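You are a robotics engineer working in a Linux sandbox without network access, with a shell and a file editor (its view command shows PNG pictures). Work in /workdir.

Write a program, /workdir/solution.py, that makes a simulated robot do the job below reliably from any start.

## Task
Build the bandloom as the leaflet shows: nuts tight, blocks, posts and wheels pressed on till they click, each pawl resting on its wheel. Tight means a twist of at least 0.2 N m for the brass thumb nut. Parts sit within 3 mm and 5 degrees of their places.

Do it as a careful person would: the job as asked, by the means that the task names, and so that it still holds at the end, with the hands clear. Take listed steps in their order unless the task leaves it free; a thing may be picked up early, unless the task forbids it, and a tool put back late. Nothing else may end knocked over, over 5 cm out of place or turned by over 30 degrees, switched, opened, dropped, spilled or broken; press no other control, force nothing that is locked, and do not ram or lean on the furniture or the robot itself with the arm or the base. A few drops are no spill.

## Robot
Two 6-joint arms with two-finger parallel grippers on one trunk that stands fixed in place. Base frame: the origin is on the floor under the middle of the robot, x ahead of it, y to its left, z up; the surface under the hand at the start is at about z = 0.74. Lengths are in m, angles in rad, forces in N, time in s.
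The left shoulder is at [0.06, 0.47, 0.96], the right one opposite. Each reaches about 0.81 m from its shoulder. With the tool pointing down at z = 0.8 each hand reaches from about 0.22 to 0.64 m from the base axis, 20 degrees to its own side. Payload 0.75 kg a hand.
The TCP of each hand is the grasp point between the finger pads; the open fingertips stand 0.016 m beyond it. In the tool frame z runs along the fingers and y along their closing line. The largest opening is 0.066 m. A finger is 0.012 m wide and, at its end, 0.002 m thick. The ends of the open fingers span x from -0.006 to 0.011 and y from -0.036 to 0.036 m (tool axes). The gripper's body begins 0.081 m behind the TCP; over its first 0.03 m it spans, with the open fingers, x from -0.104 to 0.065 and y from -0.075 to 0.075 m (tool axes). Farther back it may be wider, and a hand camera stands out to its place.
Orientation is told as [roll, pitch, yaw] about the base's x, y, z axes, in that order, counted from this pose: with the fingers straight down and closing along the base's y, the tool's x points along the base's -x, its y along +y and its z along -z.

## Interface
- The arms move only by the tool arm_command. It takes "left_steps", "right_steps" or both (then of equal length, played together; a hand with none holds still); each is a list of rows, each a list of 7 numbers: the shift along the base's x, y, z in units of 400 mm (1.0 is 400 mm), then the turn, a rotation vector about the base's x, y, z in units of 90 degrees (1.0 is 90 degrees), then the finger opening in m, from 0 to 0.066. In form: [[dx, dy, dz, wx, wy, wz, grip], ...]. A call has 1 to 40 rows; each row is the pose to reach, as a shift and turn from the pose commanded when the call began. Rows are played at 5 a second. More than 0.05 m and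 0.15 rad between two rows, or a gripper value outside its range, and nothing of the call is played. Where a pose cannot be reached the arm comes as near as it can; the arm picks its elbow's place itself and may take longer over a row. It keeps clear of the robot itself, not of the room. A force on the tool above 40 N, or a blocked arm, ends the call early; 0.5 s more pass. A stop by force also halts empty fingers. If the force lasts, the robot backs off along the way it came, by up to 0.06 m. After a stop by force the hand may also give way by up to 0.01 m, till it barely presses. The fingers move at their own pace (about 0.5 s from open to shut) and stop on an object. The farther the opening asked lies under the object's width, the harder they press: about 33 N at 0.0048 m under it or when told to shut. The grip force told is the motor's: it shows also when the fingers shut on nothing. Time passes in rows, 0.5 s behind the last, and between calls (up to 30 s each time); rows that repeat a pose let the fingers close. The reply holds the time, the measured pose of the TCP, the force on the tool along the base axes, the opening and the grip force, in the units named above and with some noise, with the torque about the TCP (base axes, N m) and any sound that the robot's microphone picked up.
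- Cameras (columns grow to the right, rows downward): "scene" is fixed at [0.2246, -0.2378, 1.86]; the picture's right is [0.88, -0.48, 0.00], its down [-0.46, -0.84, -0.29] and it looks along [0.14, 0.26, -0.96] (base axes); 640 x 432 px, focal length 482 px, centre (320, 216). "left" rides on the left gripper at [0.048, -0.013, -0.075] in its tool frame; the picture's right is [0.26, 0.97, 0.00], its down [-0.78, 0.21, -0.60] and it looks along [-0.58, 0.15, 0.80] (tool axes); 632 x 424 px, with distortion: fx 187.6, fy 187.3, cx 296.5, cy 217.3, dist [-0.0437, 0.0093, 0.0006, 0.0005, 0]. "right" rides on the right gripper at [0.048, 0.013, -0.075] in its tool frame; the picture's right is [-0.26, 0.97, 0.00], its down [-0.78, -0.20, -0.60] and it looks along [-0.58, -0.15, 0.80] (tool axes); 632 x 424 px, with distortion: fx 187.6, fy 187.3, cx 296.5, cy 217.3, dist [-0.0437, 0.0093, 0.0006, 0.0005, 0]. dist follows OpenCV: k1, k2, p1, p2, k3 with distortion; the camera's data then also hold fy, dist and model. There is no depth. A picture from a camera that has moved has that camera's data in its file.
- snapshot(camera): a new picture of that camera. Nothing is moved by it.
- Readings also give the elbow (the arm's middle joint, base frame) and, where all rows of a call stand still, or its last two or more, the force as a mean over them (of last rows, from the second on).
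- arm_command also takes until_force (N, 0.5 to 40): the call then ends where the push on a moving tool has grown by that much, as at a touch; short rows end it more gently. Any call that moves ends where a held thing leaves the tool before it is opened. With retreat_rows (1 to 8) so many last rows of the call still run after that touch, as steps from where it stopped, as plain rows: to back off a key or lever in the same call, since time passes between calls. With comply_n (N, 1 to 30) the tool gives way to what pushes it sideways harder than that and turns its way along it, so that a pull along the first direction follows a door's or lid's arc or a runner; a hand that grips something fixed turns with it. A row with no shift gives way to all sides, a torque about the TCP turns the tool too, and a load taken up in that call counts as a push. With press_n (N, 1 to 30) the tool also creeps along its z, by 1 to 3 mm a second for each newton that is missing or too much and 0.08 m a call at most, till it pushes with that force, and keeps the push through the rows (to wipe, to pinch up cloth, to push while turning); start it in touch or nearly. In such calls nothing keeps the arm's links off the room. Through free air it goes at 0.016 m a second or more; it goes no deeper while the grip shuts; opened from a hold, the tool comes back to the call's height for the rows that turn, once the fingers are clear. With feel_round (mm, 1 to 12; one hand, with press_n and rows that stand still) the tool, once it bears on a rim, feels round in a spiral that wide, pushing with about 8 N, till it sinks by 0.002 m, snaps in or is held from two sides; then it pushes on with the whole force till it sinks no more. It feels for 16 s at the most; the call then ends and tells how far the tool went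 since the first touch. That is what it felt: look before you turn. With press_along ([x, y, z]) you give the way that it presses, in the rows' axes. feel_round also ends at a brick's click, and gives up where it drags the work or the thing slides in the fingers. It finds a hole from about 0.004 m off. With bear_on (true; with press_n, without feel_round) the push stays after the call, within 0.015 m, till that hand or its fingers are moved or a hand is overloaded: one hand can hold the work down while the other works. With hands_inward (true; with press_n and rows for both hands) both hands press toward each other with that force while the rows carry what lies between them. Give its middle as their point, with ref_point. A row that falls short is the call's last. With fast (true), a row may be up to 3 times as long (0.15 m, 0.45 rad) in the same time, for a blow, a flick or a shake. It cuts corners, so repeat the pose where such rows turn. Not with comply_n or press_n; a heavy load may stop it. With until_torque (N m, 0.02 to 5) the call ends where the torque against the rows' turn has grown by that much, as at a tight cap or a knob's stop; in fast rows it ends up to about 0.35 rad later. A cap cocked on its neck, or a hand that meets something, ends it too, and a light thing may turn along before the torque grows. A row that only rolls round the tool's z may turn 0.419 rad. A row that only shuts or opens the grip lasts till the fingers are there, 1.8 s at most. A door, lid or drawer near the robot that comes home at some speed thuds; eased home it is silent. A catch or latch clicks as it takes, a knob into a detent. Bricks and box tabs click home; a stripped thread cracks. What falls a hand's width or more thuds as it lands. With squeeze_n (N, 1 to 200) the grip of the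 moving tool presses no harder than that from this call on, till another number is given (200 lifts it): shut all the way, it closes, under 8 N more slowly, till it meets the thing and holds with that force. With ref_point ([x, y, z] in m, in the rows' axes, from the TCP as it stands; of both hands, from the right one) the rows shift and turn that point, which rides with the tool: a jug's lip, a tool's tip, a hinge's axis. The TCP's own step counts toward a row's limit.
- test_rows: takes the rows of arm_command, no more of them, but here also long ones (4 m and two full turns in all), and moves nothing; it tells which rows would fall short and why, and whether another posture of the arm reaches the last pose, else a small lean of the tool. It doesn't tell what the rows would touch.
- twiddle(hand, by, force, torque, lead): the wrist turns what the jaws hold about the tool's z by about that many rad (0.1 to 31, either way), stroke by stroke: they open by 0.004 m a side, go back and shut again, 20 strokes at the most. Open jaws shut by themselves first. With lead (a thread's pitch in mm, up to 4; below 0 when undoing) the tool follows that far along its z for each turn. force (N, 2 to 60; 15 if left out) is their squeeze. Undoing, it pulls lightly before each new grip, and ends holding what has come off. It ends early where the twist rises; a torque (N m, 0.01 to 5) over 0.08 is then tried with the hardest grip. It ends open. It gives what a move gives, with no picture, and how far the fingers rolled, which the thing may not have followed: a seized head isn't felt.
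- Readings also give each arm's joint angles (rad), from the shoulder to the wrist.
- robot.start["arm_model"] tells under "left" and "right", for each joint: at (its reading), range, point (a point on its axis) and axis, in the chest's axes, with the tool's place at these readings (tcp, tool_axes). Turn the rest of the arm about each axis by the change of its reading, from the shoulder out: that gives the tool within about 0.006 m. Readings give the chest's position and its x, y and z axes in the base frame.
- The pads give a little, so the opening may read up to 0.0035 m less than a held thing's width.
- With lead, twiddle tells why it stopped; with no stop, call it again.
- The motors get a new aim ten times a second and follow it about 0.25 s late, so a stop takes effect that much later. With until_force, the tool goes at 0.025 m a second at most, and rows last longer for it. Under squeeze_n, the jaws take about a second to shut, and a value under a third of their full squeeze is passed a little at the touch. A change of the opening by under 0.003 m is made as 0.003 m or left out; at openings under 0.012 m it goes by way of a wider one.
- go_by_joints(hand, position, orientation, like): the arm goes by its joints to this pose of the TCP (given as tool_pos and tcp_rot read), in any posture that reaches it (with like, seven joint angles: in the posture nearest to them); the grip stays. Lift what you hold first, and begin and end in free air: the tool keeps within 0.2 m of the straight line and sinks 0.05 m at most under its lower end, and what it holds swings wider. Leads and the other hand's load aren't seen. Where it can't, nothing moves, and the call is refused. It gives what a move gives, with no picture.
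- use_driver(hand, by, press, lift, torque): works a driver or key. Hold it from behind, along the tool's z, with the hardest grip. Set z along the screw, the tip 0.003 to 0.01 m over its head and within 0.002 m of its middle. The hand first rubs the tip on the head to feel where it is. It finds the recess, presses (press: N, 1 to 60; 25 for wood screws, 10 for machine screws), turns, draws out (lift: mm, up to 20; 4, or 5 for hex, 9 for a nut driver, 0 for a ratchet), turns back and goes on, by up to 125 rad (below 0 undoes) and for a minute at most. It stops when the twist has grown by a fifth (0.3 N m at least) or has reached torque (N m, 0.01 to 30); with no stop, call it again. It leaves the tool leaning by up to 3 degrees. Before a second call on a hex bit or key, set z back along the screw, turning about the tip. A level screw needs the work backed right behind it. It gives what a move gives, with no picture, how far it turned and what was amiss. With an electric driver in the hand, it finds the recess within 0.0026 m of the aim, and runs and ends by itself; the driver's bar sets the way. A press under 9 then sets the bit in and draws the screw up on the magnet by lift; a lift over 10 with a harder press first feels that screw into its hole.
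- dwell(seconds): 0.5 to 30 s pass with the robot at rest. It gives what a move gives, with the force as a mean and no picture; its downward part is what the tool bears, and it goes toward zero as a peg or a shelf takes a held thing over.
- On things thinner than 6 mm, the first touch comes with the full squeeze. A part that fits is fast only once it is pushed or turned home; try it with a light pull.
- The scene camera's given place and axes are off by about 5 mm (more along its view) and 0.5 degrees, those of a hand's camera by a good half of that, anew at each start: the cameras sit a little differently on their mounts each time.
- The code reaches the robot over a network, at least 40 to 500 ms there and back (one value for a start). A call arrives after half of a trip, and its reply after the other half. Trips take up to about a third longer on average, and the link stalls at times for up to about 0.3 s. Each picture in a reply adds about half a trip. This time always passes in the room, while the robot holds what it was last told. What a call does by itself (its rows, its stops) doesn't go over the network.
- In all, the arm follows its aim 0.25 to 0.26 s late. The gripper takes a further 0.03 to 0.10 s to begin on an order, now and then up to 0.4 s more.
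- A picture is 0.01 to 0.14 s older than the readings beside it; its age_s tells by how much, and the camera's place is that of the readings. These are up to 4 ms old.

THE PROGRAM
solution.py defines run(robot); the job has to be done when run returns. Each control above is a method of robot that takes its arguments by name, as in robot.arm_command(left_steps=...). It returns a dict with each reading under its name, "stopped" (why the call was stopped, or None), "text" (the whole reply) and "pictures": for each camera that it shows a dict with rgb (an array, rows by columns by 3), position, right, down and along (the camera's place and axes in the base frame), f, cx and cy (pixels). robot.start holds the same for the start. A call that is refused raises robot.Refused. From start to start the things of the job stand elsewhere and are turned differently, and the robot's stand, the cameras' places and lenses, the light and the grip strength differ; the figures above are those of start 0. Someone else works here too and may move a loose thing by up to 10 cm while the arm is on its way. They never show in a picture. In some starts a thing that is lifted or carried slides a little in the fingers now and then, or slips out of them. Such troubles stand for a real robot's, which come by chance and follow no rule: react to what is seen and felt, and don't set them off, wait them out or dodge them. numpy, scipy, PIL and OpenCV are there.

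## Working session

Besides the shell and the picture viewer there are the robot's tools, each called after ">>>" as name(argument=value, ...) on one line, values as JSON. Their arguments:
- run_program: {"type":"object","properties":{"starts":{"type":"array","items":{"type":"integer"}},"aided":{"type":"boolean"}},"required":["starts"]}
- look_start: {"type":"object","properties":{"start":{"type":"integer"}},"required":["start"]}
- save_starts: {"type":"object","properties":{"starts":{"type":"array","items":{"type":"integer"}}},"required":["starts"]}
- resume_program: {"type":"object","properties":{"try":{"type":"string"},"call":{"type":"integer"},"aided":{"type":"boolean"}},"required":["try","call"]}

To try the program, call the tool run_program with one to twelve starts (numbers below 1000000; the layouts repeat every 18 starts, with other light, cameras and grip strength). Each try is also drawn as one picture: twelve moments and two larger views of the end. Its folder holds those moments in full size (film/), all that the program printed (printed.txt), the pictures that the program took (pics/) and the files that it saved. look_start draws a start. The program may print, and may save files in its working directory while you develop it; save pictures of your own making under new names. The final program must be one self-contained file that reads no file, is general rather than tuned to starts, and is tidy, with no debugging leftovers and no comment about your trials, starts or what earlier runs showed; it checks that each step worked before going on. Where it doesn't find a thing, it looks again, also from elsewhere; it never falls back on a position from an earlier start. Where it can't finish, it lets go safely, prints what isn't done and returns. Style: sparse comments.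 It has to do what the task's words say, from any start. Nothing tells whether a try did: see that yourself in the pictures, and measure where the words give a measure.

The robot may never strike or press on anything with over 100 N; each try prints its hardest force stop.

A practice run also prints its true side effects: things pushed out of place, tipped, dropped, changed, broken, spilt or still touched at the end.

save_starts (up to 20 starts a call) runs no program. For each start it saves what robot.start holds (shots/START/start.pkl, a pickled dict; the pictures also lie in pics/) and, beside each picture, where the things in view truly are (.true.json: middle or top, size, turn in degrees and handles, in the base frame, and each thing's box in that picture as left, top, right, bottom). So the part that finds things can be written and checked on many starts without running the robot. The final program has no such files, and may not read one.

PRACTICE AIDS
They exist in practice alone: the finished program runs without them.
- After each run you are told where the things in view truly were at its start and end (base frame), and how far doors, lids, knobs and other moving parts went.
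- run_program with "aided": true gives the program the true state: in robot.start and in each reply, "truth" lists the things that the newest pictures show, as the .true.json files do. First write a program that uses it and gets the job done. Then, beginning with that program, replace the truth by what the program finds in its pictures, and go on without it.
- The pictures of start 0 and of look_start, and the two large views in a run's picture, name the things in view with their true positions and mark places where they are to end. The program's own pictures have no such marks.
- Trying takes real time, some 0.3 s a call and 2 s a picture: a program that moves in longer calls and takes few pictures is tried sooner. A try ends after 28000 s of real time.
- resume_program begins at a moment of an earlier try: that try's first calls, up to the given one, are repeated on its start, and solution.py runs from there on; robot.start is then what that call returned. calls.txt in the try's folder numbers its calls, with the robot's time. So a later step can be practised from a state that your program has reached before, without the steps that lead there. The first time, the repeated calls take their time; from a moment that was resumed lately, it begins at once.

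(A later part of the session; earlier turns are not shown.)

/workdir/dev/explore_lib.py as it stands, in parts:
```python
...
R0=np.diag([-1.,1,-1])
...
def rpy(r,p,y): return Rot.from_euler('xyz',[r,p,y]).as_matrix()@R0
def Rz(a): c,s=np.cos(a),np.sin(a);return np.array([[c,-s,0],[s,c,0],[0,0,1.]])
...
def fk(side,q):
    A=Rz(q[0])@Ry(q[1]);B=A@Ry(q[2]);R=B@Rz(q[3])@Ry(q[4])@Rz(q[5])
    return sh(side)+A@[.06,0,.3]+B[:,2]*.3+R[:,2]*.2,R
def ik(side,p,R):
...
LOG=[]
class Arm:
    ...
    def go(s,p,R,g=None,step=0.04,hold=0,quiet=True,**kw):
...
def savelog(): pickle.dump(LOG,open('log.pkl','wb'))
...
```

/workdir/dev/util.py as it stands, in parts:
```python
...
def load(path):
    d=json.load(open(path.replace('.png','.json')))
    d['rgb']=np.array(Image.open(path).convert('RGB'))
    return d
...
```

```bash
cd /workdir && cat solution.py | sed -n 70,140p; python3 - <<'E'
import pickle,json
d=json.load(open('shots/0/pics/000_scene.true.json'))
print(json.dumps(d)[:3000])
E
```

```text
    T={'left':[((0.53,0.12,0.76),5),((0.359,0.233,0.756),4),((0.313,0.107,0.762),5),((0.555,0.289,0.8),6),((0.39,0.367,0.8),6),((0.495,0.367,0.79),6),((0.6,0.367,0.8),4),((0.33,0.52,0.8),7),((0.43,0.51,0.79),6),((0.53,0.5,0.8),6)],
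       'right':[((0.38,-0.073,0.756),6),((0.334,-0.192,0.763),7),((0.357,-0.269,0.755),6),((0.394,-0.363,0.752),6),((0.444,-0.389,0.755),6),((0.47,-0.14,0.77),7),((0.62,-0.14,0.77),3),((0.48,-0.24,0.76),5),((0.5,-0.33,0.76),8),((0.63,-0.34,0.76),5)]}
    for A in (L,Rr):
        cp,cR=CAM[A.side]
        for t,n in T[A.side]:
            t=np.array(t);c=[]
            az=np.arctan2(*(t-sh(A.side))[1::-1])
            for _ in range(1500):
                R=Rz(az+rng.uniform(-2.6,2.6))@rpy(rng.uniform(-.5,.5),rng.uniform(-.9,.4),0)
                R=Rz(az)@Ry(rng.uniform(-.5,0))@Rz(-az)@R
                d=cR@[rng.uniform(-.3,.3),rng.uniform(-.75,-.35),1];d/=np.linalg.norm(d)
                for dist in np.arange(0.06,0.2,0.01):
                    p=t-R@(cp+d*dist)
                    if clear(p,R):
                        q=ik(A.side,p,R)
                        if q is not None and q[4]>0.4 and abs(q[3])<1.5 and abs(q[5])<2.7 and ik(A.side,p+[0,0,.05],R) is not None: c.append((R@d,dist,p,R,q))
                        break
            sel=[]
            for k in range(n):
                if not c: break
                sc=[min([np.linalg.norm(a[0]-b[0]) for b in sel]+[.8])-a[1]*6 for a in c]
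                sel.append(c.pop(int(np.argmax(sc))))
            sel.sort(key=lambda a:a[4][5])
            for d,dist,p,R,q in sel:
                p0,R0_=A.meas()
                up=p0+[0,0,max(0.04,0.97-p0[2])]
                while ik(A.side,up,A.R) is None and up[2]>p0[2]: up[2]-=.01
                A.go(up,A.R)
                hi=p+[0,0,max(0.05,0.97-p[2])]
                while ik(A.side,hi,R) is None: hi[2]-=.01
                qq=ik(A.side,hi,R)*([-1,1,1,-1,1,-1] if A.side=='left' else 1)
                try: A.last=robot.go_by_joints(hand=A.side,position=list(hi),orientation=list(Rot.from_matrix(R@R0).as_euler('xyz')),like=list(np.insert(qq,2,0)))
                except robot.Refused as e: print('refused',e);continue
                A.p,A.R=hi,R
                A.go2(p,R);A.snap()
        p0=A.meas()[0];A.go(p0+[0,0,0.05],A.R)
        A.last=robot.go_by_joints(hand=A.side,position=[0.25,sh(A.side)[1],1.05],orientation=[0,0,0],like=[0,-.3,0,2,0,1.4,0])
    savelog()
{"time_s": 0.0, "things": [{"name": "band loom base", "centre": [0.53, 0.092, 0.779], "size": [0.304, 0.231, 0.061], "yaw": -90.0, "tilt": 0, "foot_top_z": [0.749, 0.81], "box": [298, 106, 434, 240]}, {"name": "eared loom side", "centre": [0.431, 0.501, 0.793], "size": [0.296, 0.082, 0.089], "yaw": 174.0, "tilt": 0, "foot_top_z": [0.749, 0.838], "box": [213, 26, 304, 74]}, {"name": "plain loom side", "centre": [0.495, 0.367, 0.786], "size": [0.296, 0.064, 0.075], "yaw": 180.0, "tilt": 0, "foot_top_z": [0.749, 0.824], "box": [239, 49, 345, 111]}, {"name": "notched brace", "centre": [0.559, -0.226, 0.76], "size": [0.198, 0.012, 0.022], "yaw": 0.0, "tilt": 0, "foot_top_z": [0.749, 0.771], "box": [403, 258, 479, 304]}, {"name": "round warp beam", "centre": [0.558, -0.109, 0.771], "size": [0.028, 0.028,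 0.2], "yaw": -90.0, "tilt": 90, "foot_top_z": [0.755, 0.786], "box": [386, 216, 453, 257]}, {"name": "notched brace", "centre": [0.593, -0.264, 0.76], "size": [0.198, 0.012, 0.022], "yaw": -4.0, "tilt": 0, "foot_top_z": [0.749, 0.771], "box": [424, 267, 503, 308]}, {"name": "round warp beam", "centre": [0.558, -0.171, 0.771], "size": [0.028, 0.028, 0.2], "yaw": -90.0, "tilt": 90, "foot_top_z": [0.755, 0.786], "box": [392, 238, 467, 282]}, {"name": "orange pawl", "centre": [0.357, -0.269, 0.755], "size": [0.05, 0.017, 0.012], "yaw": 180.0, "tilt": 180, "foot_top_z": [0.749, 0.761], "box": [366, 333, 387, 347]}, {"name": "orange pawl", "centre": [0.394, -0.363, 0.752], "size": [0.05, 0.017, 0.012], "yaw": -107.0, "tilt": 13, "foot_top_z": [0.74, 0.764], "box": [406, 358, 416, 382]}, {"name": "white rigid heddle", "centre": [0.555, 0.289, 0.794], "size": [0.008, 0.2, 0.082], "yaw": -90.0, "tilt": 0, "foot_top_z": [0.753, 0.835], "box": [297, 75, 369, 121]}, {"name": "yellow weft bobbin", "centre": [0.444, -0.389, 0.755], "size": [0.032, 0.032, 0.055], "yaw": 178.0, "tilt": 90, "foot_top_z": [0.734, 0.776], "box": [425, 355, 450, 385]}, {"name": "brass thumb nut", "centre": [0.359, 0.233, 0.756], "size": [0.027, 0.027, 0.014], "yaw": 171.0, "tilt": 0, "foot_top_z": [0.749, 0.763]}, {"name": "brass thumb nut", "centre": [0.311, 0.344, 0.749], "size": [0.027, 0.027, 0.014], "yaw": 175.0, "tilt": 15, "foot_top_z": [0.738, 0.759], "box": [234, 128, 245, 139]}, {"name": "black ratchet wheel", "centre": [0.313, 0.107, 0.762], "size": [0.047, 0.047, 0.028], "yaw": 105.0, "tilt": 21, "foot_top_z": [0.738, 0.785], "box": [274, 199, 294, 219]}, {"name": "black ratchet wheel", "centre": [0.334, -0.192, 0.763], "size": [0.047, 0.047, 0.028], "yaw": -144.0, "tilt": 0, "foot_top_z": [0.749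, 0.777], "box": [355, 310, 361, 321]}, {"name": "bearing block", "centre": [0.38, -0.073, 0.756], "size": [0.028, 0.014, 0.033], "yaw": 170.0, "tilt": 90, "foot_top_z": [0.749, 0.763]}]}
```

View /workdir/pics/scenes0.png

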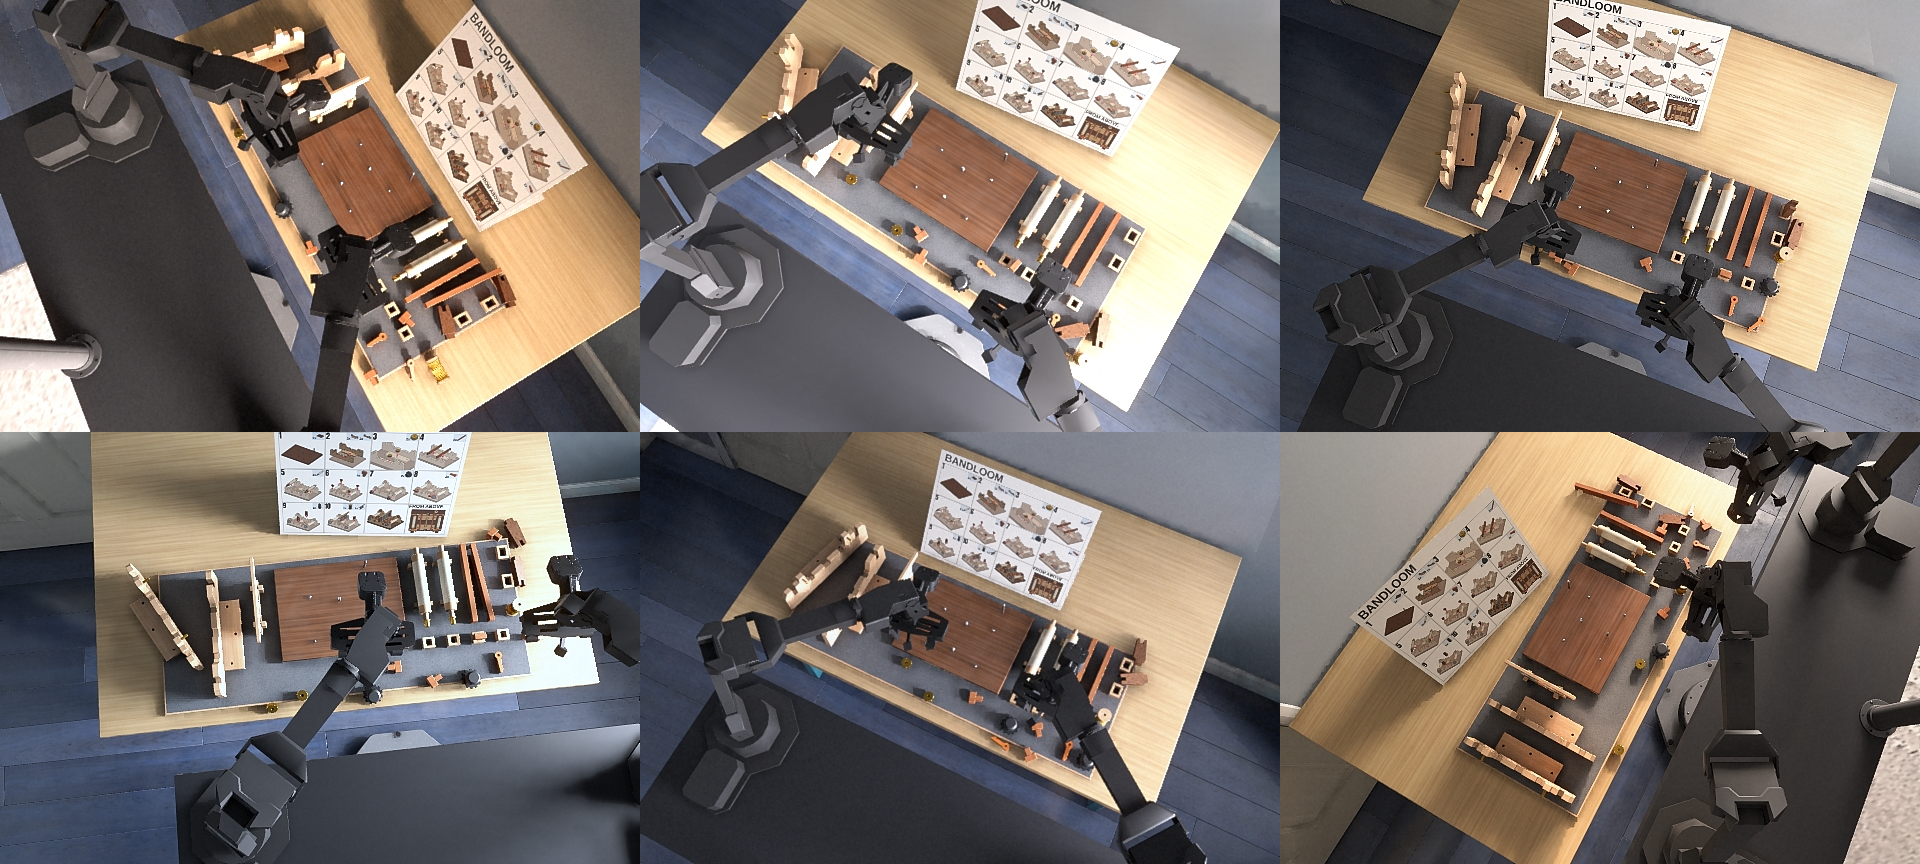

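```bash
cd /workdir && python3 - <<'E'
import json,glob
short={'band loom base':'base','eared loom side':'eared','plain loom side':'plain','notched brace':'brace','round warp beam':'beam','orange pawl':'pawl','white rigid heddle':'heddle','yellow weft bobbin':'bob','brass thumb nut':'nut','black ratchet wheel':'wheel','bearing block':'blk'}
for n in range(18):
    seen={}
    for f in glob.glob(f'shots/{n}/pics/*.true.json'):
        for t in json.load(open(f))['things']:
            seen[(t['name'],tuple(t['centre']))]=t
    L=sorted(seen.values(),key=lambda t:t['name'].split()[-1]+t['name'])
    print(n,' '.join('%s(%d,%d,%d|%d,%d)'%(short.get(t['name'],t['name'][-8:]),*[round(c*1000) for c in t['centre']],t['yaw'],t['tilt']) for t in L))
E
```

```text
0 base(530,92,779|-90,0) beam(558,-109,771|-90,90) beam(558,-171,771|-90,90) blk(380,-73,756|170,90) bob(444,-389,755|178,90) brace(559,-226,760|0,0) brace(593,-264,760|-4,0) heddle(555,289,794|-90,0) nut(359,233,756|171,0) nut(311,344,749|175,15) pawl(357,-269,755|180,180) pawl(394,-363,752|-107,13) eared(431,501,793|174,0) plain(495,367,786|180,0) wheel(313,107,762|105,21) wheel(334,-192,763|-144,0)
1 base(525,200,779|-90,0) beam(554,-1,771|-90,90) beam(554,-63,771|-90,90) blk(322,169,756|-90,90) bob(322,-256,767|-6,0) brace(555,-118,760|0,0) brace(555,-164,760|0,0) heddle(550,397,794|-90,0) nut(384,411,756|-78,0) nut(340,251,756|172,0) pawl(353,-162,755|-180,180) pawl(378,28,755|-95,0) eared(478,648,793|-151,5) plain(490,475,786|-180,0) wheel(320,62,763|-21,0) wheel(309,-96,761|60,21)
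2 base(576,150,779|-90,0) beam(604,-51,771|-90,90) beam(604,-113,771|-90,90) blk(366,231,756|3,90) bob(561,-287,776|66,0) brace(605,-168,760|0,0) brace(605,-214,760|0,0) heddle(600,347,794|-90,0) nut(373,280,756|-4,0) nut(355,405,749|-13,14) pawl(403,-212,755|-180,180) pawl(381,-279,755|147,0) eared(578,576,793|-163,0) plain(540,425,786|180,0) wheel(381,-71,763|-173,0) wheel(480,-284,763|-112,0)
3 base(526,200,779|-90,0) beam(554,-1,771|-90,90) beam(554,-63,771|-90,90) blk(369,89,756|0,90) bob(478,-216,776|-90,0) brace(555,-118,760|0,0) brace(554,-151,760|-175,0) heddle(550,397,794|-90,0) nut(306,387,750|-145,47) nut(325,313,756|100,0) pawl(353,-162,755|-180,180) pawl(406,-255,752|-101,13) eared(535,632,793|29,0) plain(490,475,786|180,0) wheel(322,-90,763|69,0) wheel(307,147,761|-121,20)
4 base(525,150,779|-90,0) beam(554,-51,771|-90,90) beam(554,-113,771|-90,90) blk(409,-306,751|127,81) bob(462,-258,776|-54,0) brace(555,-168,760|0,0) brace(555,-214,760|0,0) heddle(550,347,794|-90,0) nut(329,152,756|-16,0) nut(383,243,756|174,0) pawl(353,-212,755|180,180) pawl(302,-58,746|84,0) eared(535,577,793|-14,0) plain(490,425,786|180,0) wheel(352,-62,763|-90,0) wheel(352,-264,763|-158,0)
5 base(526,100,779|-90,0) beam(554,-101,771|-90,90) beam(554,-163,771|-90,90) blk(369,-187,756|54,90) bob(348,-114,776|153,0) brace(555,-218,760|0,0) brace(670,-279,760|5,5) heddle(550,297,794|-90,0) nut(352,129,756|165,0) nut(300,350,747|-165,0) pawl(353,-262,755|-180,180) pawl(428,-357,751|-75,13) eared(490,489,793|180,0) plain(490,375,786|180,0) wheel(320,69,763|-75,0) wheel(308,-192,761|118,21)
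6 base(526,198,779|-90,0) beam(556,-3,771|-90,90) beam(556,-65,771|-90,90) blk(350,-28,756|26,90) bob(398,-92,776|123,0) brace(557,-120,760|0,0) brace(558,-166,760|0,0) heddle(549,395,794|-90,0) nut(344,394,756|-90,0) nut(401,394,756|-90,0) pawl(356,-165,755|-180,180) pawl(310,-81,753|-132,21) eared(427,660,791|-18,6) plain(488,473,786|-180,0) wheel(342,263,763|-113,0) wheel(341,69,763|-7,0)
7 base(525,200,779|-90,0) beam(554,-1,771|-90,90) beam(554,-63,771|-90,90) blk(358,-75,756|27,90) bob(404,-272,755|-166,90) brace(555,-118,760|0,0) brace(555,-164,760|0,0) heddle(550,397,794|-90,0) nut(344,273,756|-89,0) nut(348,347,756|42,0) pawl(353,-162,755|-180,180) pawl(306,-231,746|-72,0) eared(538,640,793|16,0) plain(490,475,786|-180,0) wheel(365,32,763|-143,0) wheel(350,173,763|53,0)
8 base(525,200,779|-90,0) beam(554,-1,771|-90,90) beam(554,-63,771|-90,90) blk(343,-202,756|102,90) bob(478,-216,776|-90,0) brace(555,-118,760|0,0) brace(555,-164,760|0,0) heddle(550,397,794|-90,0) nut(333,262,756|-147,0) nut(305,200,749|-46,14) pawl(353,-162,755|-180,180) pawl(419,-234,755|14,0) eared(433,667,792|-48,4) plain(490,475,786|-180,0) wheel(308,9,761|40,19) wheel(303,-107,760|97,16)
9 base(500,103,779|3,0) beam(554,-51,771|-90,90) beam(554,-113,771|-90,90) blk(418,-50,766|-90,0) bob(464,-309,767|-117,0) brace(555,-168,760|0,0) brace(555,-214,760|0,0) heddle(550,347,794|-90,0) nut(329,276,756|153,0) nut(443,289,756|79,0) pawl(353,-212,755|-180,180) pawl(371,-278,755|125,0) eared(441,602,792|-158,6) plain(490,425,786|180,0) wheel(352,-62,763|-90,0) wheel(327,-148,763|20,0)
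10 base(526,200,779|-90,0) beam(554,-1,771|-90,90) beam(554,-63,771|-90,90) blk(309,188,753|0,90) bob(478,-216,776|-90,0) brace(555,-118,760|0,0) brace(575,-164,760|-171,0) heddle(550,397,794|-90,0) nut(332,316,756|-59,0) nut(393,384,756|0,0) pawl(353,-162,755|-180,180) pawl(634,-258,746|-4,0) eared(490,589,793|180,0) plain(490,475,786|180,0) wheel(306,-72,761|-23,18) wheel(323,67,763|-164,0)
11 base(525,100,779|-90,0) beam(554,-101,771|-90,90) beam(554,-163,771|-90,90) blk(363,-95,756|-17,90) bob(503,-360,767|-66,0) brace(555,-218,760|0,0) brace(555,-264,760|0,0) heddle(550,297,794|-90,0) nut(319,272,756|158,0) nut(383,256,756|-173,0) pawl(353,-262,755|-180,180) pawl(301,-96,746|110,0) eared(466,510,793|163,0) plain(490,375,786|-180,0) wheel(341,104,763|-134,0) wheel(324,-204,763|-65,0)
12 base(527,187,779|-90,0) beam(556,-14,771|-90,90) beam(556,-76,771|-90,90) blk(332,38,756|30,90) bob(419,-43,776|117,0) brace(557,-131,760|0,0) brace(557,-177,760|0,0) heddle(551,384,794|-90,0) nut(303,344,752|-82,90) nut(343,269,756|-172,0) pawl(355,-175,755|-180,180) pawl(355,-225,755|-180,0) eared(539,654,791|-25,5) plain(491,462,786|-180,0) wheel(337,-21,763|-23,0) wheel(310,-101,761|-118,21)
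13 base(526,200,779|-90,0) beam(554,-1,771|-90,90) beam(554,-63,771|-90,90) blk(320,142,756|37,90) bob(486,-256,767|75,0) brace(555,-118,760|0,0) brace(639,-160,760|4,0) heddle(550,397,794|-90,0) nut(326,407,756|-26,0) nut(356,342,756|-8,0) pawl(353,-162,755|-180,180) pawl(334,-202,755|-160,0) eared(534,600,793|177,0) plain(490,475,786|180,0) wheel(364,63,763|-5,0) wheel(349,-39,763|157,0)
14 base(526,100,779|-90,0) beam(554,-101,771|-90,90) beam(554,-163,771|-90,90) blk(310,-97,754|-90,119) bob(398,-359,767|-114,0) brace(555,-218,760|0,0) brace(555,-264,760|0,0) heddle(550,297,794|-90,0) nut(370,124,756|169,0) nut(365,212,756|-154,0) pawl(353,-262,755|-180,180) pawl(305,-328,746|84,0) eared(477,497,793|0,0) plain(490,375,786|180,0) wheel(343,-180,763|-29,0) wheel(356,58,763|-50,0)
15 base(525,200,779|-90,0) beam(554,-1,771|-90,90) beam(554,-63,771|-90,90) blk(423,-29,756|-92,90) bob(478,-216,776|-90,0) brace(555,-118,760|0,0) brace(555,-164,760|0,0) heddle(550,397,794|-90,0) nut(377,306,756|27,0) nut(320,268,756|123,0) pawl(353,-162,755|180,180) pawl(343,-205,755|-157,0) eared(541,593,793|5,0) plain(490,475,786|180,0) wheel(357,21,763|-18,0) wheel(341,178,763|57,0)
16 base(525,200,779|-90,0) beam(554,-1,771|-90,90) beam(554,-63,771|-90,90) blk(382,300,756|-32,90) bob(334,-287,755|169,90) brace(555,-118,760|0,0) brace(555,-164,760|0,0) heddle(550,397,794|-90,0) nut(379,217,756|111,0) nut(306,252,749|34,15) pawl(353,-162,755|-180,180) pawl(347,-126,755|-10,0) eared(537,643,794|167,10) plain(490,475,786|-180,0) wheel(316,114,763|-118,0) wheel(348,-44,763|72,0)
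17 base(486,225,779|-173,0) beam(554,-1,771|-90,90) beam(554,-63,771|-90,90) blk(393,45,756|-132,90) bob(478,-216,776|-90,0) brace(555,-118,760|0,0) brace(555,-164,760|0,0) heddle(550,397,794|-90,0) nut(303,435,748|138,13) nut(400,415,756|95,0) pawl(353,-162,755|180,180) pawl(353,-212,755|-180,0) eared(485,654,792|17,7) plain(490,475,786|-180,0) wheel(352,-12,763|-90,0) wheel(305,-93,761|153,18)
```

```bash
cd /workdir && cat > dev/exp1.py <<'E'
import os
def jq(side,q): return list(np.insert(np.array(q)*([-1,1,1,-1,1,-1] if side=='left' else 1),2,0))
def gj(robot,A,p,R):
    q=ik(A.side,np.array(p),R)
    if q is None: print('no ik',p);return False
    try: A.last=robot.go_by_joints(hand=A.side,position=list(p),orientation=list(Rot.from_matrix(R@R0).as_euler('xyz')),like=jq(A.side,q))
    except robot.Refused as e: print('refused',e);return False
    A.p,A.R=np.array(p),R
    LOG.append((A.side,A.p,R,{k:v for k,v in A.last.items() if k!='pictures'}))
    return True
def run(robot):
    print('wall',time.time(),os.cpu_count(),os.getcwd(),os.path.exists('/workdir/dev/state.pkl'),len(os.sched_getaffinity(0)))
    t=time.time();a=np.random.rand(300,300)
    for i in range(100): a@a
    print('mm',time.time()-t)
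    rng=np.random.default_rng(1)
    L=Arm(robot,'left');Rr=Arm(robot,'right')
    gj(robot,Rr,[0.25,-0.47,1.05],rpy(0,0,0))
    for p,R in (([0.42,0.2,0.93],rpy(0,0,-.6)),([0.55,0.15,0.95],Rz(-.6)@rpy(0,-.7,0)),([0.33,0.33,0.93],rpy(0.3,-.3,0.6))):
        gj(robot,L,p,R);print(L.last['text'])
        q0=ik('left',L.p,L.R);q=q0.copy();s=np.sign(rng.normal(size=6))
        for k in range(70):
            if k%10==0: step=rng.choice([.001,.003,.008],6)*[1,1,1,2,2,2]
            s=np.where(abs(q-q0)>np.array([1,1,1,2,2,2])*.025,-np.sign(q-q0),s)
            if k%12==11: pass
            else: q=q+s*step
            L.go(*fk('left',q))
        t=time.time()
        for k in range(3):
            o=robot.dwell(seconds=3);LOG.append(('left',L.p,L.R,{k:v for k,v in o.items() if k!='pictures'}))
        print('dwell',time.time()-t)
    print(L.last['text'])
    t=time.time();L.go(L.p+[0,0,.01],L.R,hold=38);print('long call',time.time()-t)
    savelog();print('wall',time.time())
E
cat dev/explore_lib.py dev/exp1.py > solution.py
```

```text
(no output)
```

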